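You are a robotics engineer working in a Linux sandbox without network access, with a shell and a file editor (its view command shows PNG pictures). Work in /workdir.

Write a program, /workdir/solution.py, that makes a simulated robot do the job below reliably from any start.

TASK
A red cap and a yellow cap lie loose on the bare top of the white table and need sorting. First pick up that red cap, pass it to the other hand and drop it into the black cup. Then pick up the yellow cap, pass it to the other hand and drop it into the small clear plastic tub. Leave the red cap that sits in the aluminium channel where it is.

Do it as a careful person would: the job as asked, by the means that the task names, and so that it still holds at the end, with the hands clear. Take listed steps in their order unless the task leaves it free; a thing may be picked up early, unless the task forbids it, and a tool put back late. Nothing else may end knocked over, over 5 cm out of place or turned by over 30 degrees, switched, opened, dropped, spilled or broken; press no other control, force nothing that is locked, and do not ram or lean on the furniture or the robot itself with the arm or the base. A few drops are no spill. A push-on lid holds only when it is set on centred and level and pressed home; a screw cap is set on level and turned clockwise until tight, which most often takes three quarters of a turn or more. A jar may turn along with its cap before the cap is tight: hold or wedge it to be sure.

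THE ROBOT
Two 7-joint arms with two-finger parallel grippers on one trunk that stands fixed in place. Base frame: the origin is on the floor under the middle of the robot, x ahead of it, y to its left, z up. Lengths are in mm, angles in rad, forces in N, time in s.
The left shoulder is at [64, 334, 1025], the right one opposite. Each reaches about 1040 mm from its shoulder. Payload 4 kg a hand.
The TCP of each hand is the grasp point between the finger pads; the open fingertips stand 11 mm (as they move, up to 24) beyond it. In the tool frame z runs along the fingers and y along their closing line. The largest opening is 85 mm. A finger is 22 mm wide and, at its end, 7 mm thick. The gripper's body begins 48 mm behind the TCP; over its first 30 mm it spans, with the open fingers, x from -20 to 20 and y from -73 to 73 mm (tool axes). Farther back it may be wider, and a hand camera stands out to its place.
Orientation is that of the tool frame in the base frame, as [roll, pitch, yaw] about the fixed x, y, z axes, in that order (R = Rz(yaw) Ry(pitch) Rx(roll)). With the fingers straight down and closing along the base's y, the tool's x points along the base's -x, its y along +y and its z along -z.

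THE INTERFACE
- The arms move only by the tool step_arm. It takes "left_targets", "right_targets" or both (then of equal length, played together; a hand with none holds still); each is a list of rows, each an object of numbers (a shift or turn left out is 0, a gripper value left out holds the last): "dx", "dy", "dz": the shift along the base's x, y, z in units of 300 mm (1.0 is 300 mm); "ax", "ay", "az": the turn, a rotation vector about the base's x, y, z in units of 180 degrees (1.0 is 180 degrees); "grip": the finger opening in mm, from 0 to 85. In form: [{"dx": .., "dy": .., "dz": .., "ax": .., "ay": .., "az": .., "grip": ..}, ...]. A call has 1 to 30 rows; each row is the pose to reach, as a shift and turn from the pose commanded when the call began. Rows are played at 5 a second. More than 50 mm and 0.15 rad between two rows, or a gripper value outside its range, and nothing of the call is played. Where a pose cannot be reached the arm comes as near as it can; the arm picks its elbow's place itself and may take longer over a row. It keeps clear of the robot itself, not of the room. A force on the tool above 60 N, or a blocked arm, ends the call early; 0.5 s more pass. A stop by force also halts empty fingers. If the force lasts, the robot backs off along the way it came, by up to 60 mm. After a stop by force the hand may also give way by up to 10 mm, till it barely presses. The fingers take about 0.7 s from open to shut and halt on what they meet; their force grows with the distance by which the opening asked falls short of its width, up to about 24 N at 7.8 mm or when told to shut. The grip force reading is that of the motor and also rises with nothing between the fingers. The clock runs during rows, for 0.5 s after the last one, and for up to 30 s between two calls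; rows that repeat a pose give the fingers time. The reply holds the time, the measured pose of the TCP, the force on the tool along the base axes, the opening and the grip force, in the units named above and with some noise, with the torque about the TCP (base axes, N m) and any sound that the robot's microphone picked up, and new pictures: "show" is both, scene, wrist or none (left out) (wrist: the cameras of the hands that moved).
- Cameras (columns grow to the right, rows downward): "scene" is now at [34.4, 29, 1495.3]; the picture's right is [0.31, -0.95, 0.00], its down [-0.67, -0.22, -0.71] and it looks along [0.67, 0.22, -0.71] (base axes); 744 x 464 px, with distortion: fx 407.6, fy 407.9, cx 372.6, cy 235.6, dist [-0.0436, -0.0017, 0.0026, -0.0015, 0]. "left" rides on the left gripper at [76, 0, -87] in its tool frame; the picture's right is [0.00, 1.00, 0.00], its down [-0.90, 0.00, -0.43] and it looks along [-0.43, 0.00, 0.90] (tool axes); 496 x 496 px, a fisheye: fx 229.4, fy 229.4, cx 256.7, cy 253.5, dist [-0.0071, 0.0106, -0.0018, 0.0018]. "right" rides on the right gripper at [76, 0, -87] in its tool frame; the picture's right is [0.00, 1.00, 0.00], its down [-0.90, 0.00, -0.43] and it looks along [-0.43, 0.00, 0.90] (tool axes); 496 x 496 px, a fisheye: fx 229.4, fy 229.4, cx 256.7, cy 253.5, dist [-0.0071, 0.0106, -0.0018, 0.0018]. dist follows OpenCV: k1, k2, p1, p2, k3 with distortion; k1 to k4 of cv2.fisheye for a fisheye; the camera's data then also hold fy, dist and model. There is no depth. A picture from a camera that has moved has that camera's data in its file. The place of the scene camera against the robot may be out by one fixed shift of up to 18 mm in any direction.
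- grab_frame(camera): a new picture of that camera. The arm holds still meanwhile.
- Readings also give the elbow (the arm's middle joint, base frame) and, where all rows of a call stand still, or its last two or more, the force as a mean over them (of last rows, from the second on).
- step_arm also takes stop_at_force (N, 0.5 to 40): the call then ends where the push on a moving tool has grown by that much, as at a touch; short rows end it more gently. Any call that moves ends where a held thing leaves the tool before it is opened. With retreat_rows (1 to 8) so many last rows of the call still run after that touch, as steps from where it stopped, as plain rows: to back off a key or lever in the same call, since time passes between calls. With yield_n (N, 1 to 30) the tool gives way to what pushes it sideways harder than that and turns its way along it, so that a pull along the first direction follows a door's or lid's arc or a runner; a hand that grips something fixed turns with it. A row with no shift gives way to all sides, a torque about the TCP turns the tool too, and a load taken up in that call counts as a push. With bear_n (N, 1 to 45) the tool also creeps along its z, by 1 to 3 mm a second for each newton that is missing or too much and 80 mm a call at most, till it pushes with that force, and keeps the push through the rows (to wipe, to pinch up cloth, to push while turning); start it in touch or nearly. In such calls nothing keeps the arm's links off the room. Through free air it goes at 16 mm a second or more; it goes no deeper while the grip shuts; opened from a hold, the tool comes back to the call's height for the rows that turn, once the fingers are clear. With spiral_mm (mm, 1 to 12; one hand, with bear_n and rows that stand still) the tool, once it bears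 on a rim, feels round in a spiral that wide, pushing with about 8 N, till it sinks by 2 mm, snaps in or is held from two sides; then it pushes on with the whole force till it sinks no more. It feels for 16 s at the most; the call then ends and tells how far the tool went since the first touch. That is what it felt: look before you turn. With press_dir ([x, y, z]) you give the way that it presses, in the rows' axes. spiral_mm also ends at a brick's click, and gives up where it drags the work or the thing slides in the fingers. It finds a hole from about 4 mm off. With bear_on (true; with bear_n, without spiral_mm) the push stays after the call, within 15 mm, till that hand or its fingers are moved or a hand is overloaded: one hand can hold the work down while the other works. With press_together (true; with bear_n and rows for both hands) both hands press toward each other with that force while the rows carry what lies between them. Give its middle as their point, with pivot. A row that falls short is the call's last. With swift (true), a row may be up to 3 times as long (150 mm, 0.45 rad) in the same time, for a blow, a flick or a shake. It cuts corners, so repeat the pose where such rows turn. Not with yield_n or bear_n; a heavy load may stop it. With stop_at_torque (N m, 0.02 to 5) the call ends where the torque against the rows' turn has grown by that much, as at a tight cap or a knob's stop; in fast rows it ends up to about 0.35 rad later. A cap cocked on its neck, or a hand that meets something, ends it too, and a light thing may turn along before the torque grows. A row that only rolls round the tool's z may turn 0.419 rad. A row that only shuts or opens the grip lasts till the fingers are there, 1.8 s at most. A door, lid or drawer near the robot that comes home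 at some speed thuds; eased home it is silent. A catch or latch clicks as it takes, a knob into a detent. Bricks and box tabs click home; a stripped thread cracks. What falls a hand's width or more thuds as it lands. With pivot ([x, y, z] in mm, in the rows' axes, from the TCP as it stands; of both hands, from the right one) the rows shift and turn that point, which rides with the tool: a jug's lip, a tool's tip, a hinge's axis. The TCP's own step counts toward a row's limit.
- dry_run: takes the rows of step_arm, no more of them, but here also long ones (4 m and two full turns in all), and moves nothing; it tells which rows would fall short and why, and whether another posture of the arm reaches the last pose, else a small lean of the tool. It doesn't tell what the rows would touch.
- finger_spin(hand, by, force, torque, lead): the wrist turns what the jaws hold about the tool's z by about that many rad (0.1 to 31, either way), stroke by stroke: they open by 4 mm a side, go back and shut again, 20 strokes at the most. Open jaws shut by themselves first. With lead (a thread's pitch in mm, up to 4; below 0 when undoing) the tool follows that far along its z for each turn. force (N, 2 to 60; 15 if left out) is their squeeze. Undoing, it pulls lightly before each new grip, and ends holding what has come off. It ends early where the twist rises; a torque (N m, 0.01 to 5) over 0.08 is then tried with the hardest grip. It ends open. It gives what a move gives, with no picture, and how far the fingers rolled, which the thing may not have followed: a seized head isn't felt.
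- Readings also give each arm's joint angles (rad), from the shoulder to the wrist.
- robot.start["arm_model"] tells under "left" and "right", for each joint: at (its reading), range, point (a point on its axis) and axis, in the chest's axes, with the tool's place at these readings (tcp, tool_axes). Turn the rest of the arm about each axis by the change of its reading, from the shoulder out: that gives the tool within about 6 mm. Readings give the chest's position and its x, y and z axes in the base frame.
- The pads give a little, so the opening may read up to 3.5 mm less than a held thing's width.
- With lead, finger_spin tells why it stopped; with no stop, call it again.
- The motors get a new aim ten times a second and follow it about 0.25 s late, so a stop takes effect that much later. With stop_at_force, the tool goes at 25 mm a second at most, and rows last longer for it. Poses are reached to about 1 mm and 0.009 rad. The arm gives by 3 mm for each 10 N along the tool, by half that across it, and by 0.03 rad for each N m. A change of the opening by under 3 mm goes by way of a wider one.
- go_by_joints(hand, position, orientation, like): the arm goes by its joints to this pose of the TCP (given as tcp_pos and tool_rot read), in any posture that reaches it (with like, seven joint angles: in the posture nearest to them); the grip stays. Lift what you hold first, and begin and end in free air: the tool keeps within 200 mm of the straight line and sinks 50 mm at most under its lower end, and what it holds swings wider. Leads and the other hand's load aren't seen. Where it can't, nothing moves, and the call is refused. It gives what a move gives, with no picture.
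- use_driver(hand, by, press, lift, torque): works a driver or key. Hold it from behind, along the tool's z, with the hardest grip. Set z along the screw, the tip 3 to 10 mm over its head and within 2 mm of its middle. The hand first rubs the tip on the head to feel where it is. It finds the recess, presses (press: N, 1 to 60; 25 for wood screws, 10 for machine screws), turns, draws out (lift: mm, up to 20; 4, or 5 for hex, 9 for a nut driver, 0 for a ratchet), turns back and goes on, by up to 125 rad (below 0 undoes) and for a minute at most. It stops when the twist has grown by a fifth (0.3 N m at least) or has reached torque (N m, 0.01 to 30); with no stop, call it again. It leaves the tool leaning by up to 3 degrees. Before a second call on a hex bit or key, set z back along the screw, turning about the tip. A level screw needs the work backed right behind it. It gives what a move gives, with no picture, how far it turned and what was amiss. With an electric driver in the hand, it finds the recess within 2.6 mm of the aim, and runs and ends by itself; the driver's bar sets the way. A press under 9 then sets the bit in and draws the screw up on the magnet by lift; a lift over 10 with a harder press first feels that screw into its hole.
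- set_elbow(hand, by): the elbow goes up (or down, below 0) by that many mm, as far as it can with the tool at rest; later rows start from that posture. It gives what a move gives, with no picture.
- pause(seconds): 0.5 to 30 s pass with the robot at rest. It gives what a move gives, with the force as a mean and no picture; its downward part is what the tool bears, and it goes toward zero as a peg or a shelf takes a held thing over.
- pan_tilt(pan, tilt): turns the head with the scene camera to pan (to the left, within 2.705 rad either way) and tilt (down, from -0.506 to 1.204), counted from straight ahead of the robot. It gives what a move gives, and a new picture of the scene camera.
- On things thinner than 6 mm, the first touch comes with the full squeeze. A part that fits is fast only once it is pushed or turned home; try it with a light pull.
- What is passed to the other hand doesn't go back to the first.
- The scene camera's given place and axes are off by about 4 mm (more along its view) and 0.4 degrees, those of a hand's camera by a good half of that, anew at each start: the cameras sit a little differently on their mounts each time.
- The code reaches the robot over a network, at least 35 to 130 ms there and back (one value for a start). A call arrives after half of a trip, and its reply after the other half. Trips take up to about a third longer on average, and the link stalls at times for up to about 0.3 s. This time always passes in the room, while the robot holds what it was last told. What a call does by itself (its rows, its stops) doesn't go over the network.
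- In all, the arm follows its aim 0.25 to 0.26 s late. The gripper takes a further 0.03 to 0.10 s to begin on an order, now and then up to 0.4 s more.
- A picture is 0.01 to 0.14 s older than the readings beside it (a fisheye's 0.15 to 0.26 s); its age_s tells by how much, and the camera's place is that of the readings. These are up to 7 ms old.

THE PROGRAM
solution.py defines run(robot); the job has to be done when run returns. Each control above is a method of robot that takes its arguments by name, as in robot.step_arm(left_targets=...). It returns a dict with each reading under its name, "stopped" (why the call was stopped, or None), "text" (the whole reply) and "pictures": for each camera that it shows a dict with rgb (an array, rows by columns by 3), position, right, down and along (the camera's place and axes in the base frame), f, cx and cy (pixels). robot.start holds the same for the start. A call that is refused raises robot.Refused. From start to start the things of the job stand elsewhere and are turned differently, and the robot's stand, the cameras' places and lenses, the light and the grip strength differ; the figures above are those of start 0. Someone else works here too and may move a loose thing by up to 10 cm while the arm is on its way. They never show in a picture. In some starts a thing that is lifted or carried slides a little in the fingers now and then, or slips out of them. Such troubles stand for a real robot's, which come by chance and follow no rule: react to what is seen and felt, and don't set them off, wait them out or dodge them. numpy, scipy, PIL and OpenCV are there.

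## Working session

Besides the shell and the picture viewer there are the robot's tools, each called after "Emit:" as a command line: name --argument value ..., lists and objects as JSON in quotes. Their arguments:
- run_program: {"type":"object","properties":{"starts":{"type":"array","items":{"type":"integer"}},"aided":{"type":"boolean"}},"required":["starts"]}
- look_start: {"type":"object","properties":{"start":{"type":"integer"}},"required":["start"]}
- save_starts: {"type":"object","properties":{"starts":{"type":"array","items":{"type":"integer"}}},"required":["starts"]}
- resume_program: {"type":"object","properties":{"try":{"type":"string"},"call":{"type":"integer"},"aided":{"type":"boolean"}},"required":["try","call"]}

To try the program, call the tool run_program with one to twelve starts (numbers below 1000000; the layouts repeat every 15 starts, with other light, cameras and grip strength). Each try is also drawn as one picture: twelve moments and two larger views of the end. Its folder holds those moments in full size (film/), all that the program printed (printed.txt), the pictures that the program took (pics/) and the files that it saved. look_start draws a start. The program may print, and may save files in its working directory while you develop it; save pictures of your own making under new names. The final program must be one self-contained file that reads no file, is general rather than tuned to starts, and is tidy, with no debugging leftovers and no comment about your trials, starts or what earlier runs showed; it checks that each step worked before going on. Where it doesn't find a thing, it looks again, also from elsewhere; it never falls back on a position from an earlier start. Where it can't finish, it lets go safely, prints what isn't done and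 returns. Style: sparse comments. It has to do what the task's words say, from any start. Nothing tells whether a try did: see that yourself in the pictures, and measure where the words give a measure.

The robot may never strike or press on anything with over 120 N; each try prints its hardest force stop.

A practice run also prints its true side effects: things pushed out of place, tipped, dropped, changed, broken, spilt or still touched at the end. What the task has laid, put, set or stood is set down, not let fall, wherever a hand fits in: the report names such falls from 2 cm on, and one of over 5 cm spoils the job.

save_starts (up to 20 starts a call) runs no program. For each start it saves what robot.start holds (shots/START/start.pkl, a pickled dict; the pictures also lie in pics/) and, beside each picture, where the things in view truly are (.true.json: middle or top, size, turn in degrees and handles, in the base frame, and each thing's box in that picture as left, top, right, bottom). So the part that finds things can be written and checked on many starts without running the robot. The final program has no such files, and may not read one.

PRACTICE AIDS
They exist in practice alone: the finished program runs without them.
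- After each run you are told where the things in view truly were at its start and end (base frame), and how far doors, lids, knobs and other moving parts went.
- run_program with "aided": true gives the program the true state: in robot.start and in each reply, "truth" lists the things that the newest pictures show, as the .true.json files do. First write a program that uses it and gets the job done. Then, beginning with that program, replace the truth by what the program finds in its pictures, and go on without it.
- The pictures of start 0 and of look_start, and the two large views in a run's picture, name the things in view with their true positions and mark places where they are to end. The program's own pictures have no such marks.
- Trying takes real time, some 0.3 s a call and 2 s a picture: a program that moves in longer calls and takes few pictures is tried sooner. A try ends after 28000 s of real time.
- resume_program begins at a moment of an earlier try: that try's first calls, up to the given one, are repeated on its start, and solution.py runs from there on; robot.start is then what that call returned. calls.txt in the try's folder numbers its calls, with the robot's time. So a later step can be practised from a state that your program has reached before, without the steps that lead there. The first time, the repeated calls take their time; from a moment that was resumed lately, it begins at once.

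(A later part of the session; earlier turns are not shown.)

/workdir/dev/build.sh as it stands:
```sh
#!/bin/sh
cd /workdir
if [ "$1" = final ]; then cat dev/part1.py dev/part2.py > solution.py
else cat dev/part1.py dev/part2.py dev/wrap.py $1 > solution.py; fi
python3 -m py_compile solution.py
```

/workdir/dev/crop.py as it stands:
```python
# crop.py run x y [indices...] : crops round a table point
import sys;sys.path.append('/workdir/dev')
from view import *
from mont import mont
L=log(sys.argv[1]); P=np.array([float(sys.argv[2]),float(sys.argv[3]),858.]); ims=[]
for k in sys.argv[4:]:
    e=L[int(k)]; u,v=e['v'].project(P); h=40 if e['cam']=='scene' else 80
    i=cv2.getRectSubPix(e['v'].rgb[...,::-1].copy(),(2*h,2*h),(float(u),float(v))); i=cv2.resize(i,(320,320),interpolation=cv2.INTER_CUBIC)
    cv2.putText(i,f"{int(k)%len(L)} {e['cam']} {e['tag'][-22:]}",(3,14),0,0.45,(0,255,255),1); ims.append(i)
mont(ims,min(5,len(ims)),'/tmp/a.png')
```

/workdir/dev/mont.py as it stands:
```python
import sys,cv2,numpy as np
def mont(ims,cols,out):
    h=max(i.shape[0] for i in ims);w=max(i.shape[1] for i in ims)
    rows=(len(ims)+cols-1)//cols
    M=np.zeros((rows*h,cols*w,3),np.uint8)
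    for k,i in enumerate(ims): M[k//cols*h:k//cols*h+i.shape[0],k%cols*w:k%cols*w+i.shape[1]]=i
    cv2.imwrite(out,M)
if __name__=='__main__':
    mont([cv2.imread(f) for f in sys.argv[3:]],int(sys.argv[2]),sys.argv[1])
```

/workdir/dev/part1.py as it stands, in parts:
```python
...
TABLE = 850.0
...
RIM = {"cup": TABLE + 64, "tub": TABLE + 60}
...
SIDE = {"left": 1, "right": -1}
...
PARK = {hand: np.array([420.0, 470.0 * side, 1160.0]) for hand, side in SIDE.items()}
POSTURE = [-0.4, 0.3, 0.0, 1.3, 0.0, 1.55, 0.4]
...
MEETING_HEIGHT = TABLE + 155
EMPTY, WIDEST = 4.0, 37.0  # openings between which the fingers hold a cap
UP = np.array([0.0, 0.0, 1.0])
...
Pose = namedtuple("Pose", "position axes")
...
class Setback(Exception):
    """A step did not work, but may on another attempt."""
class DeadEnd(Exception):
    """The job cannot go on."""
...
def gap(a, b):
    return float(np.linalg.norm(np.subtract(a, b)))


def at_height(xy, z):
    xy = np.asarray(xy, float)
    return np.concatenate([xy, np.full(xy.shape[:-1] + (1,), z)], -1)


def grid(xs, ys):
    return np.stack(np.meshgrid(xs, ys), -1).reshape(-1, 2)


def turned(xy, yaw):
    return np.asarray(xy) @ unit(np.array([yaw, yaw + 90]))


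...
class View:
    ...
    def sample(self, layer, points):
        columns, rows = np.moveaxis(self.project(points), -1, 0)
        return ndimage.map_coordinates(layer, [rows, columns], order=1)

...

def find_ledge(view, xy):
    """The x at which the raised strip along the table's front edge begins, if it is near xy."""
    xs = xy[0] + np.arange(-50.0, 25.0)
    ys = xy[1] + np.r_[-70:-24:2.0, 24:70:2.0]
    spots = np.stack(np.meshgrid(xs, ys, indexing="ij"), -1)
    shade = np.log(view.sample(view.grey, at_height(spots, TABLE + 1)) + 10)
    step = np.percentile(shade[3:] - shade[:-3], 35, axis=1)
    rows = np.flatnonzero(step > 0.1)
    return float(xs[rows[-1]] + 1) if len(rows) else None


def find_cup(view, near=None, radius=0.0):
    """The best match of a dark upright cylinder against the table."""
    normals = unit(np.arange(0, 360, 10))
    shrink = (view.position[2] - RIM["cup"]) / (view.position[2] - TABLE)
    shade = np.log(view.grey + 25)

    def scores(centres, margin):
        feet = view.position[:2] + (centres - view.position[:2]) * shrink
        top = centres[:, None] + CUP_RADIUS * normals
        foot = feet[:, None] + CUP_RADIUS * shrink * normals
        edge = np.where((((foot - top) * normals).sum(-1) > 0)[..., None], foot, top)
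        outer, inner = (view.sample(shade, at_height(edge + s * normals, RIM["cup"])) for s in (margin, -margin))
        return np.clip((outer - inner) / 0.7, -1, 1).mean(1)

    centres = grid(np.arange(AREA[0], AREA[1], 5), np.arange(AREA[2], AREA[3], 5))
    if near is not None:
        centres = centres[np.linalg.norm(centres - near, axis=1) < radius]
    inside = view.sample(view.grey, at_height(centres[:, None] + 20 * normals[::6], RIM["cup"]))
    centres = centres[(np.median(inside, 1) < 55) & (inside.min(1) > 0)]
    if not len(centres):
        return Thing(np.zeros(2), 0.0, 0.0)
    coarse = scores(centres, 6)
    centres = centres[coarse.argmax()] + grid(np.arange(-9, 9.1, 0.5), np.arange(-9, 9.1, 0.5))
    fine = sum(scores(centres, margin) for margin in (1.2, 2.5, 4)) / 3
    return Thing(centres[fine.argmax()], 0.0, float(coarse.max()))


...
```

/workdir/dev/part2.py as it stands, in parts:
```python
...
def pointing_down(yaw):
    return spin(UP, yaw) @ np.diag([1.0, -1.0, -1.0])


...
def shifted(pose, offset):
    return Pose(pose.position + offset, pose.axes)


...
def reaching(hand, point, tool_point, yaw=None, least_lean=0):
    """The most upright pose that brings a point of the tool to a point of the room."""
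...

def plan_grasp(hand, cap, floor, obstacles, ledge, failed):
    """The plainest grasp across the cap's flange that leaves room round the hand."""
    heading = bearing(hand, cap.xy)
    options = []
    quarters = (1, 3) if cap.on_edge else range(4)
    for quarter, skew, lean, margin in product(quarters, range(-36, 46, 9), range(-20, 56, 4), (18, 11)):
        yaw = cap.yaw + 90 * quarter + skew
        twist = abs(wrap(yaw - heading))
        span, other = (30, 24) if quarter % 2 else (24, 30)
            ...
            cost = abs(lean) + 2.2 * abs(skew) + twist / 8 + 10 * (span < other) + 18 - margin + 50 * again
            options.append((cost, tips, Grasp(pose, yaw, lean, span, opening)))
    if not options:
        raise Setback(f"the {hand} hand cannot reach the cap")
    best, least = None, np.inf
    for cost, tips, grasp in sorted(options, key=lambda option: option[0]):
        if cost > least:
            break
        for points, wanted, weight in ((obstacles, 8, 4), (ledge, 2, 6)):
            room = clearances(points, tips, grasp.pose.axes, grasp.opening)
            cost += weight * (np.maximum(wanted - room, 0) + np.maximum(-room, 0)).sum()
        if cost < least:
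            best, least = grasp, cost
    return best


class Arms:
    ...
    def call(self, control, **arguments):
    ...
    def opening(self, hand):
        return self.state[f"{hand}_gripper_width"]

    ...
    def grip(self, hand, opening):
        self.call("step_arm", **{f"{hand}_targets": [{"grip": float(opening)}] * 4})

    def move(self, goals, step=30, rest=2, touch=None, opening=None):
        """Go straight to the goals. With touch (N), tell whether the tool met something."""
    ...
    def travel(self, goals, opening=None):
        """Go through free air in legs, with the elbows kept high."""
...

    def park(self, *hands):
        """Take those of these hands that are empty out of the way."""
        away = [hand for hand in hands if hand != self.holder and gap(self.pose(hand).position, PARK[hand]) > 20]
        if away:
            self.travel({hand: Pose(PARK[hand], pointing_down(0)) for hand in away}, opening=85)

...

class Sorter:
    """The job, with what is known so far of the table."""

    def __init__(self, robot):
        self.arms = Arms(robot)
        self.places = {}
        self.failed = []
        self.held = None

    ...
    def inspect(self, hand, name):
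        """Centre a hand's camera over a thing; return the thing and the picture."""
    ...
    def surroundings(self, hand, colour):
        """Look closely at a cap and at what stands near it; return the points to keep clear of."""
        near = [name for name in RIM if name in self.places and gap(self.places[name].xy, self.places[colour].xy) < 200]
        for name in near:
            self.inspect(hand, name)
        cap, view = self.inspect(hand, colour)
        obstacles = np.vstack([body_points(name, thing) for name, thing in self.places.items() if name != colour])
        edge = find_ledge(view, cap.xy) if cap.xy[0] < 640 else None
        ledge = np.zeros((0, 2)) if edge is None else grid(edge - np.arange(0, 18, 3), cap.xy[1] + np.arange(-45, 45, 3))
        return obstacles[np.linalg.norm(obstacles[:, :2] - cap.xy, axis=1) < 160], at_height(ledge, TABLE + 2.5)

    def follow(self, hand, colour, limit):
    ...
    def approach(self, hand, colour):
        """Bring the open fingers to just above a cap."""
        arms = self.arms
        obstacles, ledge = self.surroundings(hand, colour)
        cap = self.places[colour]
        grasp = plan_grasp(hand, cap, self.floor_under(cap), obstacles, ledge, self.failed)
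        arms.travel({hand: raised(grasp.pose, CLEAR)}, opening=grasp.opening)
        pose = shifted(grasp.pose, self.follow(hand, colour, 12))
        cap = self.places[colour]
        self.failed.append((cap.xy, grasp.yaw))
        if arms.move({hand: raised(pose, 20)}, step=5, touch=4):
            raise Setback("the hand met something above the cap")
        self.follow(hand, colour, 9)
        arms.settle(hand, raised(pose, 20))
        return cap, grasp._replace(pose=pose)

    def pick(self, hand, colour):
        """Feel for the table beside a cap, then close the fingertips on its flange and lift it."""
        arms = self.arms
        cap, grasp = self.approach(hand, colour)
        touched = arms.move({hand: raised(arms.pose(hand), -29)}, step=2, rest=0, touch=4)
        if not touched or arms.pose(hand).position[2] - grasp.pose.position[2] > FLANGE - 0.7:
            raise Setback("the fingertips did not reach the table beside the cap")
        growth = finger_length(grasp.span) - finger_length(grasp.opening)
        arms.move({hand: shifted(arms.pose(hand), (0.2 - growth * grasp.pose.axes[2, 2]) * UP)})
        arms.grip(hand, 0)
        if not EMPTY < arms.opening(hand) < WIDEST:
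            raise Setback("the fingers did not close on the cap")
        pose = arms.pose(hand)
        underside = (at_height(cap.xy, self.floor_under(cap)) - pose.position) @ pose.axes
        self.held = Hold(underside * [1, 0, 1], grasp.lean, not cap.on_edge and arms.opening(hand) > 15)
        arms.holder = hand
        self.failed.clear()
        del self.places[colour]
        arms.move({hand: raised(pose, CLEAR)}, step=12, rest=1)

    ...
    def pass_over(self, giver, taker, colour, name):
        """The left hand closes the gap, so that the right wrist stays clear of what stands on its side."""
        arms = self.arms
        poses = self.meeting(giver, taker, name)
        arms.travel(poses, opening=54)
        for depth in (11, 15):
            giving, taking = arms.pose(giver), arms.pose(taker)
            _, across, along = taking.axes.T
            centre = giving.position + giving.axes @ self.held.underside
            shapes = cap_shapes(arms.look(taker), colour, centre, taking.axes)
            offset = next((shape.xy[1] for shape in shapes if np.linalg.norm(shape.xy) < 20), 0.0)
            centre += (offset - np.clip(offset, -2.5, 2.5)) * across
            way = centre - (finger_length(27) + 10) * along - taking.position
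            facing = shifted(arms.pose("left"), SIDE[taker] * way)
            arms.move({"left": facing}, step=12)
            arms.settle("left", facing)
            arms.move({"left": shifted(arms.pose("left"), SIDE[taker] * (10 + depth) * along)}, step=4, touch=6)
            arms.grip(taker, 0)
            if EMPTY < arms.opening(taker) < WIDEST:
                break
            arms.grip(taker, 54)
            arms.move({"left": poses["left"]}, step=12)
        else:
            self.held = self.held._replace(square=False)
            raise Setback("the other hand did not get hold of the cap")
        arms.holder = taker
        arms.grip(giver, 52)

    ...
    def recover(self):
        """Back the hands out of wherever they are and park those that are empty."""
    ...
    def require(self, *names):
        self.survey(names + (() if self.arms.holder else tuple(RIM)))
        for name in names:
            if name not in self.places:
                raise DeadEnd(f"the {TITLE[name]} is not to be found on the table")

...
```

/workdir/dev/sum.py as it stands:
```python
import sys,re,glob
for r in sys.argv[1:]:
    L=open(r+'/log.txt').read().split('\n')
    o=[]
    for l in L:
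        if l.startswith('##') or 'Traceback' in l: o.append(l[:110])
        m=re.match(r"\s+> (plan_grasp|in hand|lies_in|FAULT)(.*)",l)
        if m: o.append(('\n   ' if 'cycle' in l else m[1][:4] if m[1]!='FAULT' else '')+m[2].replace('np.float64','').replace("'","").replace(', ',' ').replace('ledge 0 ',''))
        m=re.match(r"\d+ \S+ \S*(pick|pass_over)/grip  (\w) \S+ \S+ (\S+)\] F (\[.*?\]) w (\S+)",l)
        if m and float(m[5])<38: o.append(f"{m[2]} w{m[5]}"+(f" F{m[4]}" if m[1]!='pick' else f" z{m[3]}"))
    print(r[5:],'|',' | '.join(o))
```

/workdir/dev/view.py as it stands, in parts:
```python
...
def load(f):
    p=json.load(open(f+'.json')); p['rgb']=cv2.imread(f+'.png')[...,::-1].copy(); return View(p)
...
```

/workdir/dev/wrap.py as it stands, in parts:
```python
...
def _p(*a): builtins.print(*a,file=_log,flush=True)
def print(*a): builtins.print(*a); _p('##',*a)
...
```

```bash
cd /workdir; python3 - <<'E'
p=open('dev/part1.py').read()
old=p[p.index("def find_ledge"):p.index("def find_cup")]
new='''def find_ledge(view, xy):
    """Points on the raised strip along the table's front edge, if it is near xy."""
    xs = xy[0] + np.arange(-50.0, 25.0)
    ys = xy[1] + np.r_[-70:-24:2.0, 24:70:2.0]
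    spots = np.stack(np.meshgrid(xs, ys, indexing="ij"), -1)
    shade = np.log(view.sample(view.grey, at_height(spots, TABLE + 1)) + 10)
    step = np.percentile(shade[3:] - shade[:-3], 35, axis=1)
    rows = np.flatnonzero(step > 0.1)
    if xy[0] > 640 or not len(rows):
        return np.zeros((0, 3))
    return at_height(grid(xs[rows[-1]] + 1 - np.arange(0, 18, 3), xy[1] + np.arange(-45, 45, 3)), TABLE + 2.5)


def find_hose(view, xy):
    """Points on the blue hose near xy."""
    spots = at_height(xy + grid(range(-44, 45, 2), range(-44, 45, 2)), TABLE + 4)
    return spots[(view.sample(view.tint, spots) < -0.19) & (view.sample(view.grey, spots) > 40)]


'''
p=p.replace(old,new)
p=p.replace('''EMPTY, WIDEST = 4.0, 37.0  # openings between which the fingers hold a cap''','''EMPTY = 4.0
ACROSS = (17.0, 37.0)  # openings at which the fingers hold a cap by its edges''')
open('dev/part1.py','w').write(p)

p=open('dev/part2.py').read()
p=p.replace('''        edge = find_ledge(view, cap.xy) if cap.xy[0] < 640 else None
        ledge = np.zeros((0, 2)) if edge is None else grid(edge - np.arange(0, 18, 3), cap.xy[1] + np.arange(-45, 45, 3))
        return obstacles[np.linalg.norm(obstacles[:, :2] - cap.xy, axis=1) < 160], at_height(ledge, TABLE + 2.5)
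''','''        bumps = np.vstack([find_ledge(view, cap.xy), find_hose(view, cap.xy)])
        return obstacles[np.linalg.norm(obstacles[:, :2] - cap.xy, axis=1) < 160], bumps
''')
p=p.replace("obstacles, ledge, failed","obstacles, bumps, failed").replace("(ledge, 2, 6)","(bumps, 2, 6)").replace("obstacles, ledge = self","obstacles, bumps = self").replace("obstacles, ledge, self.failed","obstacles, bumps, self.failed")
p=p.replace('''        if not EMPTY < arms.opening(hand) < WIDEST:
            raise Setback("the fingers did not close on the cap")''','''        if not ACROSS[0] < arms.opening(hand) < ACROSS[1]:
            raise Setback("the fingers did not close on the cap's edges")''')
p=p.replace("not cap.on_edge and arms.opening(hand) > 15)","not cap.on_edge)")
p=p.replace("if EMPTY < arms.opening(taker) < WIDEST:","if EMPTY < arms.opening(taker) < ACROSS[1]:")
old=p[p.index("    def park("):p.index("class Sorter")]
new='''    def reset_posture(self, hand, position):
        self.call("go_by_joints", hand=hand, position=[float(value) for value in position],
                  orientation=[np.pi, 0.0, 0.0], like=POSTURE)

    def park(self, *hands):
        """Right any wrist that has flipped over, and take the empty hands out of the way."""
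        for hand in hands:
            twist, bend = self.state[f"{hand}_joint angles"][4:6]
            if bend < 0 or abs(twist) > 2.5:
                pose = self.pose(hand)
                self.move({hand: Pose(at_height(pose.position[:2], PARK[hand][2]), pose.axes)})
                self.reset_posture(hand, (620, 220 * SIDE[hand], PARK[hand][2]))
        away = [hand for hand in hands if hand != self.holder and gap(self.pose(hand).position, PARK[hand]) > 20]
        if away:
            self.travel({hand: Pose(PARK[hand], pointing_down(0)) for hand in away}, opening=85)

    def unwind(self):
        self.move({hand: Pose(PARK[hand], self.pose(hand).axes) for hand in SIDE}, step=40, rest=0)
        for hand in SIDE:
            self.reset_posture(hand, PARK[hand])


'''
p=p.replace(old,new)
open('dev/part2.py','w').write(p)
E
grep -n "ledge\|WIDEST" dev/part2.py; dev/build.sh dev/stress.py
```

```text
330:        bumps = np.vstack([find_ledge(view, cap.xy), find_hose(view, cap.xy)])
```

Emit:
run_program --starts '[10,12]'

```text
start 10: the program ran to its end; ended at 625 s after 289 calls; force stops 0; side effects: none; picture: runs/016_start10/film.png
truly, at the start (base frame, mm): red plastic cap middle [742.0, 135.0, 855.0], turned 168.0 degrees; sorting cup middle [763.0, -306.0, 882.0], turned -46.0 degrees; yellow plastic cap middle [591.0, 265.0, 855.0], turned -46.0 degrees; spare parts box middle [553.0, -234.0, 880.0], turned 110.0 degrees
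truly, at the end (base frame, mm): red plastic cap middle [783.0, 102.0, 855.0], turned -24.0 degrees; sorting cup middle [763.0, -306.0, 882.0], turned -46.0 degrees; yellow plastic cap middle [649.0, 199.0, 855.0], turned 167.0 degrees; spare parts box middle [553.0, -234.0, 880.0], turned 110.0 degrees
truly, parts that move: pen release button slides from 0 (shut) to 2 (open) mm: -0 at the start, -0 to -0 on the way, -0 at the end; top left table drawer slides from 0 (shut) to 380 (open) mm: 0 at the start, 0 to 0 on the way, 0 at the end; vacuum regulator knob turns from -60 (shut) to 60 (open) degrees: -0 at the start, -0 to -0 on the way, -0 at the end
harness a hand fell short of its goal

start 12: the program ran to its end; ended at 658 s after 315 calls; force stops 0; side effects: none; picture: runs/016_start12/film.png
truly, at the start (base frame, mm): red plastic cap middle [581.0, 121.0, 855.0], turned 158.0 degrees; sorting cup middle [817.0, -278.0, 882.0], turned 137.0 degrees; yellow plastic cap middle [606.0, 238.0, 855.0], turned 163.0 degrees; spare parts box middle [582.0, -6.0, 880.0], turned -40.0 degrees
truly, at the end (base frame, mm): red plastic cap middle [777.0, 185.0, 855.0], turned 82.0 degrees; sorting cup middle [817.0, -278.0, 882.0], turned 137.0 degrees; yellow plastic cap middle [807.0, 72.0, 859.0], turned 65.0 degrees; spare parts box middle [582.0, -6.0, 880.0], turned -40.0 degrees; sensor cable middle [670.0, -643.0, 838.0]
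truly, parts that move: pen release button slides from 0 (shut) to 2 (open) mm: -0 at the start, -0 to -0 on the way, -0 at the end; top left table drawer slides from 0 (shut) to 380 (open) mm: 0 at the start, 0 to 0 on the way, 0 at the end; vacuum regulator knob turns from -60 (shut) to 60 (open) degrees: -0 at the start, -0 to -0 on the way, -0 at the end; top right table drawer slides from 0 (shut) to 380 (open) mm: 0 at the start, 0 to 0 on the way, 0 at the end; pump switch turns from -10 (shut) to 10 (open) degrees: -10 at the start, -10 to -10 on the way, -10 at the end
cycle 3 laid down
cycle 3 the cap slipped out of the fingers
harness the cap slipped out of the fingers
cycle 7 the cap slipped out of the fingers
```

```bash
cd /workdir; python3 dev/sum.py runs/016_* | sed 's/ room \[\([0-9]* [0-9]*\) [0-9 ]*\]/ r\1/g' | cut -c1-420; grep -B3 -A3 "park/reset" runs/016_*/log.txt | sed 's/_run\///; s/F \[.*\] w/w/; s/runs.016_//; s/.log.txt//' | cut -c1-150 | head -50; grep -B3 "harness a hand" runs/016_start10/log.txt | cut -c1-150
```

```text
016_start10 | 
    cycle 0 right red [750. 145.] tub 279 | plan (437 32 30 48 skew 0 r99 99) | r w30.0 z875.6 | in h [([-0.0 -3.1] 4 (-0.6))] | l w23.8 F[2, 0, 0] |  put [749. 144.] | 
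    cycle 1 right yellow [595. 277.] tub 384 | plan (404 16 30 48 skew 0 r99 99) | r w30.0 z875.7 | in h [([-0.7 -3.0] 3 (-0.53))] | l w24.1 F[0, 0, 0] |  put [701. 272.] | 
    cycle 2 right red [773. 149.] tub 303 | plan (31 24 24 42 skew 0 r99 98) | r w23.9 z876.5 | in h [([0.8 -1.1] 86 (-0.68))] | l w29.9 F[-1, 0, 0] |  put [778. 154.] | 
    cycle 3 right yellow [716. 282.] tub 337 | plan (37 32 24 42 skew 0 r82 87) | r w23.8 z876.1 | in h [([1.2 -1.2] 87 (-0.49))] | l w30.0 F[0, 1, -1] |  put [790. 238.] | 
    cycle 4 right red [785. 162.] tub 318 | plan (55 32 24 42 skew 0 r61 67) | r w24.0 z876.3 | in h [([-0.7 -2.3] 87 (-0.57))] | l w29.8 F[0, 0, 0] |  put [691. 305.] | 
    cycle 5 right yellow [802. 249.] tub 367 | plan (25 44 24 42 skew 0 r75 65) | r w23.9 z874.8 | in h [([-0.9 -2.9] 93 (-0.45))] | l w30.1 F[-1, 0, 0] |  put [714. 238.] | 
    cycle 6 right red [702. 321.] tub 378 | plan (374 44 30 48 skew 0 r16 16) | r w30.2 z874.5 | in h [([1.1 -1.3] 3 (-0.87))] | l w23.9 F[-4, -2, 0] |  put [784. 101.] | 
    cycle 7 right yellow [726. 252.] tub 303 | plan (377 32 30 48 skew 0 r92 92) | r w29.9 z875.9 | in h [([1.0 -1.8] 3 (-0.77)) ([-6.1 -283.2] 117 (-1.5))] | l w24.1 F[2, 1, -1] | ## harness a hand fell short of its goal
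016_start12 | 
    cycle 0 right red [595. 120.] tub 60 | plan (428 0 30 48 skew 0 r58 51) | r w29.9 z873.8 | in h [([-1.4 3.7] 2 (-0.62))] | l w23.9 F[-2, -1, -1] |  put [756. 145.] | 
    cycle 1 right yellow [622. 238.] tub 172 | plan (432 16 30 48 skew 0 r99 99) | r w29.9 z875.8 | in h [([0.6 3.3] 3 (-0.45))] | l w24.3 F[-3, 0, 0] |  put [ 754. -133.] | 
    cycle 2 right red [787. 144.] tub 193 | plan (402 28 30 48 skew 0 r99 99) | r w30.0 z876.0 | in h [([2.2 5.1] 5 (-1.53))] | l w24.3 F[-2, 0, 0] |  put [789. 197.] | 
    cycle 3 left yellow [ 772. -122.] tub 132 | plan (292 28 30 48 skew 0 r99 83) | l w30.0 z875.9 | ## cycle 3 laid down | plan (353 0 30 48 skew 0 r99 99) | l w29.6 z873.5 | ## cycle 3 the cap slipped out of the fingers | plan (352 0 30 48 skew 0 r99 99) | l w29.7 z873.8 | in h [([0.5 -1.4] 1 (-0.45))] | r w24.0 F[2, 0, 0] | ## harness the cap slipped out of the fingers | 
    cycle 4 right red [798. 197.] tub 244 | plan (362 48 30 51 skew 9 r59 40) | r w30.8 z874.0 | in h [([-0.1 3.5] 4 (-0.49))] | l w23.6 F[1, 0, 0] |  put [792.  95.] | 
    cycle 5 right yellow [697. 219.] tub 194 | plan (28 24 24 42 skew 0 r99 99) | r w23.9 z876.3 | in h [([-0.1 3.9] 87 (-0.47))] | l w30.2 F[1, 0, 0] |  put [700. 247.] | 
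    cycle 6 right red [813.  95.] tub 169 | plan (45 28 24 35 ledge 90 skew 0 r99 99) | r w24.1 z876.3 | in h [([2.1 3.9] 86 (-1.0))] | l w29.9 F[-2, 0, 0] |  put [780. 184.] | 
    cycle 7 right yellow [721. 248.] tub 239 | plan (443 44 30 48 skew 0 r69 59) | r w30.1 z874.5 | ## cycle 7 the cap slipped out of the fingers | plan (94 16 30 48 skew 0 r99 99) | r w30.2 z875.8 | in h [([2.0 3.5] 3 (-1.04))] | l w23.9 F[-2, -1, 0] |  put [804.  66.]
start10-132 271.2 pass_over/grip  r [652.5, 52.7, 1005.3] w 51.8 [0.0, 1.0, -0.2, 1.6, 1.3, -1.2, -2.0] el [409, -332, 1259] 
start10-133 272.3 withdraw/move  l [634.0, 133.8, 1008.0] w 30.0 [-0.0, 0.9, 0.3, 1.7, -1.8, 1.7, 2.6] el [397, 348, 1272] 
start10-134 274.5 park/move  r [651.6, 54.0, 1160.1] w 51.8 [0.0, 0.7, -0.3, 1.5, 1.4, -1.1, -2.4] el [328, -333, 1344] 
start10:135 284.2 park/reset_posture go_ r [619.9, -220.2, 1159.6] w 51.8 [0.2, 0.7, 0.1, 0.4, -0.1, 2.0, -0.2] el [338, -275, 1332] 
start10-136 287.4 park/travel/move  r [419.6, -469.0, 1160.5] w 85.1 [-0.2, 0.2, 0.2, 1.3, -0.0, 1.7, 0.4] el [128, -350, 1438] 
start10-137 289.5 travel/move  l [708.5, 187.0, 979.7] w 30.0 [0.2, 0.8, 0.6, 1.4, -1.3, 1.3, 2.0] el [356, 278, 1322] 
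start10-138 291.9 travel/move  l [786.9, 238.2, 952.5] w 30.0 [0.3, 1.1, 0.9, 0.5, -0.8, 1.6, 1.2] el [425, 226, 1212] 
--
start10-200 414.2 pass_over/grip  r [712.5, 54.7, 1004.2] w 52.2 [-0.1, 1.1, -0.5, 1.5, 1.3, -0.9, -2.0] el [426, -366, 1231] 
start10-201 415.5 withdraw/move  l [688.7, 134.1, 1003.9] w 30.1 [-0.2, 1.0, -0.1, 1.6, -1.7, 1.4, 2.6] el [393, 416, 1263] 
start10-202 417.7 park/move  r [712.6, 53.7, 1160.5] w 52.2 [-0.1, 0.8, -0.5, 1.4, 1.4, -0.9, -2.4] el [357, -362, 1317] 
start10:203 429.2 park/reset_posture go_ r [620.3, -219.3, 1160.3] w 52.2 [0.2, 0.8, 0.1, 0.4, -0.1, 2.0, -0.2] el [344, -274, 1332] 
start10-204 432.4 park/travel/move  r [420.1, -470.0, 1159.6] w 84.7 [-0.2, 0.2, 0.2, 1.3, -0.0, 1.7, 0.4] el [130, -348, 1441] 
start10-205 434.3 travel/move  l [697.7, 168.2, 986.7] w 30.1 [-0.1, 0.8, 0.1, 1.5, -1.3, 1.2, 1.6] el [348, 366, 1330] 
start10-206 436.3 travel/move  l [704.4, 203.8, 970.9] w 30.1 [0.2, 0.8, 0.4, 1.1, -0.9, 1.3, 0.7] el [351, 283, 1325] 
--
start10-234 491.3 pass_over/grip  r [711.9, 55.4, 1004.2] w 52.3 [-0.0, 1.0, -0.3, 1.5, 1.2, -1.0, -2.0] el [421, -336, 1242] 
start10-235 492.4 withdraw/move  l [691.3, 136.4, 1004.8] w 23.9 [-0.1, 1.0, 0.2, 1.6, -1.8, 1.6, 2.5] el [406, 362, 1263] 
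start10-236 494.6 park/move  r [713.4, 54.3, 1160.0] w 52.3 [-0.0, 0.8, -0.3, 1.4, 1.4, -0.9, -2.4] el [351, -338, 1328] 
start10:237 503.9 park/reset_posture go_ r [620.1, -220.2, 1159.8] w 52.3 [0.2, 0.8, 0.1, 0.4, -0.0, 2.0, -0.2] el [341, -275, 1332] 
start10-238 507.1 park/travel/move  r [418.9, -468.2, 1161.1] w 85.1 [-0.2, 0.2, 0.2, 1.3, -0.0, 1.7, 0.4] el [131, -351, 1439] 
start10-239 509.0 travel/move  l [734.1, 118.2, 980.1] w 23.9 [0.3, 0.8, 0.5, 1.4, -1.4, 1.0, 1.6] el [341, 258, 1329] 
start10-240 511.4 travel/move  l [777.7, 103.0, 953.0] w 23.9 [0.5, 1.1, 0.8, 0.5, -0.8, 1.5, 0.4] el [394, 165, 1216] 
--
start10-266 566.1 pass_over/grip  r [650.9, 53.7, 1004.9] w 52.1 [-0.1, 1.0, -0.5, 1.6, 1.4, -1.0, -2.0] el [412, -376, 1246] 
start10-267 567.3 withdraw/move  l [630.7, 135.6, 1005.8] w 24.1 [-0.0, 0.9, 0.3, 1.7, -1.8, 1.8, 2.6] el [401, 334, 1270] 
start10-268 569.5 park/move  r [651.4, 54.5, 1161.0] w 52.1 [-0.1, 0.7, -0.5, 1.5, 1.5, -1.0, -2.4] el [340, -375, 1335] 
start10:269 581.2 park/reset_posture go_ r [620.0, -220.0, 1160.4] w 52.1 [0.2, 0.8, 0.1, 0.4, -0.1, 2.0, -0.2] el [344, -276, 1332] 
start10-270 584.3 park/travel/move  r [420.2, -470.5, 1159.4] w 85.1 [-0.2, 0.2, 0.2, 1.3, -0.0, 1.7, 0.4] el [130, -352, 1440] 
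start10-271 586.5 travel/move  l [655.4, 98.0, 997.7] w 24.1 [0.1, 0.9, 0.3, 1.7, -1.8, 1.5, 1.7] el [378, 313, 1299] 
start10-272 588.6 travel/move  l [678.4, 59.2, 990.1] w 24.1 [0.2, 0.8, 0.3, 1.7, -1.8, 1.2, 0.8] el [359, 288, 1320] 
--
start12-187 387.2 pass_over/grip  r [713.0, 55.9, 1006.1] w 52.0 [0.0, 1.0, -0.2, 1.5, 1.2, -1.1, -2.0] el [416, -320, 1250] 
start12-188 388.3 withdraw/move  l [685.0, 132.1, 1006.9] w 23.6 [-0.4, 1.0, -0.4, 1.6, -1.6, 1.2, 2.6] el [378, 471, 1257] 
start12-189 390.5 park/move  r [711.9, 56.3, 1160.1] w 52.0 [0.0, 0.7, -0.3, 1.5, 1.3, -1.0, -2.4] el [346, -323, 1337] 
start12:190 400.3 park/reset_posture go_ r [619.7, -219.7, 1159.5] w 52.0 [0.2, 0.8, 0.1, 0.4, -0.1, 2.0, -0.2] el [344, -270, 1329] 
start12-191 403.5 park/travel/move  r [419.1, -470.0, 1161.1] w 85.1 [-0.2, 0.2, 0.2, 1.3, -0.0, 1.7, 0.4] el [132, -348, 1442] 
start12-192 405.6 travel/move  l [719.4, 120.3, 988.1] w 23.6 [-0.2, 0.8, -0.2, 1.5, -1.4, 0.8, 1.7] el [344, 393, 1328] 
start12-193 407.6 travel/move  l [752.3, 108.5, 971.6] w 23.6 [0.2, 0.7, 0.2, 1.2, -0.9, 0.8, 0.4] el [337, 268, 1333] 
276 597.2 _run/travel/move  l [764.6, -77.4, 960.3] F [0, 0, 0] w 24.1 [0.8, 1.0, 0.9, 1.2, -1.4, 0.8, -3.1] el [306, 83, 1261] 
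277 598.0 _run/travel/raise_elbow set l [764.9, -77.0, 960.9] F [0, -1, -1] w 24.1 [0.8, 1.0, 0.9, 1.2, -1.4, 0.8, -3.1] el [307, 83, 1261] 
278 598.8 _run/travel/move  l [764.5, -77.4, 960.2] F [0, 0, 0] w 24.1 [0.9, 1.0, 1.0, 1.2, -1.5, 0.9, -3.1] el [299, 62, 1248] 
## harness a hand fell short of its goal
```

```bash
cd /workdir; grep -B1 EDGE runs/016_start12/log.txt | cut -c1-120; grep -A14 "FAULT cycle 3" runs/016_start12/log.txt | grep "pic\|spot" | cut -c1-110; k=$(grep -B1 EDGE runs/016_start12/log.txt | grep -o "pic [0-9]*" | head -1 | cut -d' ' -f2); python3 dev/crop.py runs/016_start12 760 -130 $((k-2)) $((k-1)) $k $((k+1))
```

```text
   > spot ('red', ([787.4, 143.6], 134, np.float64(-0.78)))
   > spot ('yellow', ([771.7, -122.0], 37, np.float64(-1.97), 'EDGE'))
--
   > spot ('red', ([798.3, 197.1], 74, np.float64(-0.98)))
   > spot ('yellow', ([771.7, -122.1], 37, np.float64(-2.01), 'EDGE'))
--
108 pic 18 left _run/pick/approach/surroundings/inspect/view_from_above
   > spot ('yellow', ([758.6, -120.7], 22, np.float64(-1.95), 'EDGE'))
104 221.8 _run/pick/approach/surroundings/inspect/view_from_above/travel/move  l [607.7, 108.1, 1062.9] F [0, 
105 225.6 _run/pick/approach/surroundings/inspect/view_from_above/travel/move  l [792.1, -254.2, 966.4] F [0, 
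106 pic 17 left _run/pick/approach/surroundings/inspect/view_from_above
   > spot ('cup', ([819.0, -281.5], 0, 1.0))
107 227.9 _run/pick/approach/surroundings/inspect/view_from_above/travel/move  l [729.2, -92.3, 977.8] F [0, 0
108 pic 18 left _run/pick/approach/surroundings/inspect/view_from_above
   > spot ('yellow', ([758.6, -120.7], 22, np.float64(-1.95), 'EDGE'))
109 230.3 _run/pick/approach/travel/move  l [740.8, -76.8, 954.3] F [-2, 0, 0] w 48.1 [0.5, 1.1, 0.6, 0.5, -0.
110 234.0 _run/pick/approach/move  l [751.9, -105.7, 893.6] F [0, 1, 0] w 48.1 [0.5, 1.2, 0.6, 0.4, -0.9, 1.2,
111 237.6 _run/pick/move  l [757.1, -116.4, 874.0] F [0, 0, 1] w 48.2 [0.5, 1.3, 0.5, 0.4, -0.9, 1.2, 0.9] el 
112 238.7 _run/pick/move  l [756.4, -115.5, 875.5] F [0, 0, 0] w 48.2 [0.5, 1.3, 0.5, 0.4, -0.9, 1.2, 0.9] el 
113 240.5 _run/pick/grip  l [756.3, -115.6, 875.9] F [0, 0, 0] w 30.0 [0.5, 1.3, 0.5, 0.4, -0.9, 1.2, 0.9] el 
114 242.8 _run/pick/move  l [740.8, -76.0, 955.8] F [1, 0, 0] w 30.0 [0.5, 1.1, 0.5, 0.5, -0.9, 1.3, 1.0] el [
```

View /tmp/a.png

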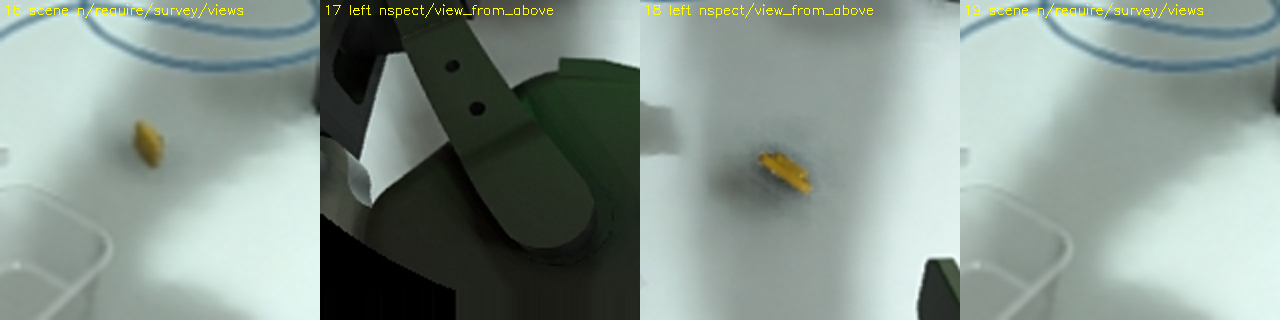

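```bash
cd /workdir; python3 - <<'E'
p=open('dev/part2.py').read()
old=p[p.index("        near = [name for name in RIM if"):p.index("        cap, view = self.inspect(hand, colour)")]
new='''        for name in RIM:
            if name in self.places and gap(self.places[name].xy, self.places[colour].xy) < 200:
                with suppress(Setback):
                    self.inspect(hand, name)
'''
p=p.replace(old,new)
open('dev/part2.py','w').write(p)
E
cat > dev/e4.py <<'E'
def _run(robot):
    S=Sorter(robot); A=S.arms; A.unwind()
    rng=np.random.default_rng(int(abs(robot.start['pictures']['scene']['position'][0]*1000)))
    S.require('red','tub'); hand='right' if S.places['tub'].xy[1]<-60 else 'left'
    S.pick(hand,'red')
    for cycle in range(4):
        tub,_=S.inspect(hand,'tub'); off=np.array([rng.uniform(-45,45),rng.uniform(-12,12)]); t=tub.xy+turned(off,tub.yaw)
        pose=reaching(hand,at_height(t,RIM['tub']+5),(0,0,24),tub.yaw+90+rng.uniform(-40,40))
        A.travel({hand:shifted(pose,25*UP)}); A.move({hand:pose}); A.holder=None; A.grip(hand,45); S.recover()
        for attempt in range(4):
            try:
                S.require('red','tub'); _p('   > FAULT cycle',cycle,hand,turned(S.places['red'].xy-S.places['tub'].xy,-S.places['tub'].yaw).round())
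                S.pick(hand,'red'); break
            except (Setback,DeadEnd) as e: print('cycle',cycle,e); S.recover()
        if not A.holder: return
E
dev/build.sh dev/e4.py
```

```text
(no output)
```

Emit:
run_program --starts '[1,2,4,11]'

```text
start 1: the program ran to its end; ended at 238 s after 129 calls; force stops 0; side effects: none; picture: runs/017_start1/film.png
truly, at the start (base frame, mm): red plastic cap middle [759.0, 205.0, 855.0], turned -2.0 degrees; sorting cup middle [873.0, -267.0, 882.0], turned 131.0 degrees; yellow plastic cap middle [653.0, 310.0, 855.0], turned -95.0 degrees; spare parts box middle [641.0, -92.0, 880.0], turned -35.0 degrees
truly, at the end (base frame, mm): red plastic cap middle [605.0, -58.0, 859.0], turned -11.0 degrees; sorting cup middle [873.0, -267.0, 882.0], turned 131.0 degrees; yellow plastic cap middle [653.0, 310.0, 855.0], turned -95.0 degrees; spare parts box middle [641.0, -90.0, 880.0], turned -34.0 degrees
truly, parts that move: pen release button slides from 0 (shut) to 2 (open) mm: -0 at the start, -0 to -0 on the way, -0 at the end; top left table drawer slides from 0 (shut) to 380 (open) mm: 0 at the start, 0 to 0 on the way, 0 at the end; top right table drawer slides from 0 (shut) to 380 (open) mm: 0 at the start, 0 to 0 on the way, 0 at the end; vacuum regulator knob turns from -60 (shut) to 60 (open) degrees: -0 at the start, -0 to -0 on the way, -0 at the end
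cycle 2 the hand met something above the cap
cycle 2 the hand met something above the cap
cycle 2 the hand met something above the cap
cycle 2 the hand met something above the cap

start 2: the program ran to its end; ended at 271 s after 154 calls; force stops 0; side effects: none; picture: runs/017_start2/film.png
truly, at the start (base frame, mm): red plastic cap middle [613.0, 85.0, 855.0], turned 159.0 degrees; sorting cup middle [767.0, -219.0, 882.0], turned -147.0 degrees; yellow plastic cap middle [521.0, 80.0, 855.0], turned -167.0 degrees; spare parts box middle [590.0, -194.0, 880.0], turned -68.0 degrees
truly, at the end (base frame, mm): red plastic cap middle [566.0, -155.0, 859.0], turned -165.0 degrees; sorting cup middle [767.0, -219.0, 882.0], turned -147.0 degrees; yellow plastic cap middle [521.0, 80.0, 855.0], turned -167.0 degrees; spare parts box middle [586.0, -194.0, 880.0], turned -64.0 degrees; sensor cable middle [670.0, -642.0, 838.0]
truly, parts that move: top right table drawer slides from 0 (shut) to 380 (open) mm: 0 at the start, 0 to 0 on the way, 0 at the end; vacuum regulator knob turns from -60 (shut) to 60 (open) degrees: -0 at the start, -0 to -0 on the way, -0 at the end; pen release button slides from 0 (shut) to 2 (open) mm: -0 at the start, -0 to -0 on the way, -0 at the end
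cycle 3 the fingertips did not reach the table beside the cap
cycle 3 the hand met something above the cap
cycle 3 the fingertips did not reach the table beside the cap
cycle 3 the hand met something above the cap

start 4: the program ran to its end; ended at 208 s after 112 calls; force stops 0; side effects: none; picture: runs/017_start4/film.png
truly, at the start (base frame, mm): red plastic cap middle [633.0, 302.0, 855.0], turned -159.0 degrees; sorting cup middle [862.0, -202.0, 882.0], turned -23.0 degrees; yellow plastic cap middle [752.0, 191.0, 855.0], turned 13.0 degrees; spare parts box middle [680.0, 26.0, 880.0], turned -141.0 degrees
truly, at the end (base frame, mm): red plastic cap middle [713.0, 60.0, 859.0], turned -146.0 degrees; sorting cup middle [862.0, -202.0, 882.0], turned -23.0 degrees; yellow plastic cap middle [752.0, 191.0, 855.0], turned 13.0 degrees; spare parts box middle [685.0, 34.0, 880.0], turned -142.0 degrees
truly, parts that move: top left table drawer slides from 0 (shut) to 380 (open) mm: 0 at the start, 0 to 0 on the way, 0 at the end; pen release button slides from 0 (shut) to 2 (open) mm: -0 at the start, -0 to -0 on the way, -0 at the end
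cycle 1 the fingertips did not reach the table beside the cap
cycle 1 the fingertips did not reach the table beside the cap
cycle 1 the fingertips did not reach the table beside the cap
cycle 1 the fingertips did not reach the table beside the cap

start 11: the program ran to its end; ended at 155 s after 78 calls; force stops 0; side effects: none; picture: runs/017_start11/film.png
truly, at the start (base frame, mm): red plastic cap middle [604.0, 271.0, 855.0], turned -122.0 degrees; sorting cup middle [820.0, -198.0, 882.0], turned -44.0 degrees; yellow plastic cap middle [720.0, 305.0, 855.0], turned 57.0 degrees; spare parts box middle [604.0, 6.0, 880.0], turned -112.0 degrees
truly, at the end (base frame, mm): red plastic cap middle [606.0, 51.0, 859.0], turned -84.0 degrees; sorting cup middle [820.0, -198.0, 882.0], turned -44.0 degrees; yellow plastic cap middle [720.0, 305.0, 855.0], turned 57.0 degrees; spare parts box middle [601.0, 15.0, 880.0], turned -108.0 degrees
truly, parts that move: top left table drawer slides from 0 (shut) to 380 (open) mm: 0 at the start, 0 to 0 on the way, 0 at the end
cycle 0 the fingertips did not reach the table beside the cap
cycle 0 the fingertips did not reach the table beside the cap
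cycle 0 the fingertips did not reach the table beside the cap
cycle 0 the fingertips did not reach the table beside the cap
```

```bash
cd /workdir; python3 dev/sum.py runs/017_* | cut -c1-200; python3 - <<'E'
import pickle
s=pickle.load(open('shots/0/start.pkl','rb'))
import json
print(json.load(open('shots/0/pics/000_scene.true.json')) if __import__('os').path.exists('shots/0/pics/000_scene.true.json') else __import__('os').listdir('shots/0'))
E
```

```text
017_start1 | plan (358 48 24 42 skew 0 room [99 90 76 59 34 99]) | r w23.9 z874.1 | 
    cycle 0 right [-8. 11.] | plan (412 -8 30 53 skew -45 room [6 9 13 7 9 26]) | r w34.2 z879.2 | 
    cycle 1 right [ -6. -23.] | plan (420 12 30 46 skew -18 room [3 6 12 7 6 43]) | r w34.2 z879.9 | 
    cycle 2 right [ 43. -12.] | plan (348 0 24 35 skew 0 room [-1 -3 0 -11 14 32]) | ## cycle 2 the hand met something above the cap | 
    cycle 2 right [ 45. -12.] | plan (347 0 24 35 skew 0 room [0 -2 0 -11 14 32]) | ## cycle 2 the hand met something above the cap | 
    cycle 2 right [ 41. -11.] | plan (330 0 24 43 skew -18 room [-2 -5 0 -11 14 32]) | ## cycle 2 the hand met something above the cap | 
    cycle 2 right [44. -8.] | plan (438 0 30 41 skew 0 room [-4 -9 0 -11 14 33]) | ## cycle 2 the hand met something above the cap
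017_start11 | plan (328 0 30 48 skew 0 room [92 89 83 78 75 96]) | l w29.8 z873.8 | 
    cycle 0 left [38.  5.] | plan (361 0 30 41 skew 0 room [2 0 0 -11 14 32]) | ## cycle 0 the fingertips did not reach the table beside the cap | 
    cycle 0 left [37.  1.] | plan (345 0 30 46 skew -18 room [4 0 0 -11 14 32]) | ## cycle 0 the fingertips did not reach the table beside the cap | 
    cycle 0 left [37.  1.] | plan (364 0 30 41 skew 0 room [3 0 0 -11 14 32]) | ## cycle 0 the fingertips did not reach the table beside the cap | 
    cycle 0 left [37.  2.] | plan (274 0 24 35 skew 0 room [-1 -3 0 -11 14 32]) | ## cycle 0 the fingertips did not reach the table beside the cap
017_start2 | plan (428 4 30 48 skew 0 room [34 29 29 33 57 99]) | r w30.1 z874.6 | 
    cycle 0 right [-11. -11.] | plan (395 4 30 51 skew -9 room [11 12 11 5 12 36]) | r w31.3 z878.2 | 
    cycle 1 right [-16.   1.] | plan (364 -4 24 43 skew 18 room [9 10 8 1 12 29]) | r w24.4 z878.8 | 
    cycle 2 right [-5. 28.] | plan (28 -8 24 39 skew -9 room [5 8 7 1 9 25]) | r w24.2 z879.1 | 
    cycle 3 right [38. -2.] | plan (104 0 30 41 skew 0 room [0 -3 0 -11 14 34]) | ## cycle 3 the fingertips did not reach the table beside the cap | 
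    cycle 3 right [39. -6.] | plan (15 0 24 35 skew 0 room [-2 -5 0 -11 14 32]) | ## cycle 3 the hand met something above the cap | 
    cycle 3 right [37. -5.] | plan (105 0 30 41 skew 0 room [-1 -4 0 -11 14 34]) | ## cycle 3 the fingertips did not reach the table beside the cap | 
    cycle 3 right [45. -0.] | plan (87 0 30 46 skew -18 room [-1 -3 0 -11 14 32]) | ## cycle 3 the hand met something above the cap
017_start4 | plan (293 0 30 48 skew 0 room [99 99 99 99 99 95]) | l w30.1 z873.8 | 
    cycle 0 left [ 5. -9.] | plan (301 4 30 53 skew 18 room [12 14 14 8 12 36]) | l w33.7 z878.1 | 
    cycle 1 left [42. -5.] | plan (306 4 30 41 skew 0 room [1 -3 -2 -11 12 36]) | ## cycle 1 the fingertips did not reach the table beside the cap | 
    cycle 1 left [46. -3.] | plan (34 8 24 35 skew 0 room [2 -2 -2 -11 9 40]) | ## cycle 1 the fingertips did not reach the table beside the cap | 
    cycle 1 left [44. -5.] | plan (35 8 24 35 skew 0 room [5 1 -3 -11 9 40]) | ## cycle 1 the fingertips did not reach the table beside the cap | 
    cycle 1 left [44. -4.] | plan (305 4 30 41 skew 0 room [0 -3 -1 -11 12 36]) | ## cycle 1 the fingertips did not reach the table beside the cap
{'time_s': 0.0, 'things': [{'name': 'red plastic cap', 'centre': [661.0, 419.0, 855.0], 'size': [30.0, 24.0, 10.0], 'yaw': -152.0, 'tilt': 0, 'foot_top_z': [850.0, 859.0], 'box': [288, 207, 299, 218]}, {'name': 'sorting cup', 'centre': [765.0, -143.0, 882.0], 'size': [70.0, 68.0, 64.0], 'yaw': -29.0, 'tilt': 0, 'foot_top_z': [850.0, 914.0], 'box': [538, 202, 566, 244]}, {'name': 'yellow plastic cap', 'centre': [515.0, 161.0, 855.0], 'size': [30.0, 24.0, 10.0], 'yaw': -170.0, 'tilt': 0, 'foot_top_z': [850.0, 859.0], 'box': [374, 279, 388, 293]}, {'name': 'spare parts box', 'centre': [612.0, -3.0, 880.0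], 'size': [162.0, 90.0, 61.0], 'yaw': -19.0, 'tilt': 0, 'foot_top_z': [850.0, 911.0], 'box': [440, 221, 511, 297]}]}
```

```bash
cd /workdir; cat > dev/e5.py <<'E'
_real=_run
def _run(robot):
    def stop(*a): raise DeadEnd('test')
    def back(*a): raise Setback('test')
    if robot.start['left_tcp_pos'][0]%2<1: Sorter.drop=stop
    else: Sorter.pass_over=back
    _p('   > FAULT',robot.start['left_tcp_pos'][0]%2<1)
    _real(robot)
E
dev/build.sh dev/e5.py; python3 - <<'E'
import pickle
print([(i,pickle.load(open(f'shots/{i}/start.pkl','rb'))['left_tcp_pos'][0]%2<1) for i in range(8)])
E
```

```text
[(0, True), (1, False), (2, False), (3, False), (4, False), (5, False), (6, False), (7, True)]
```

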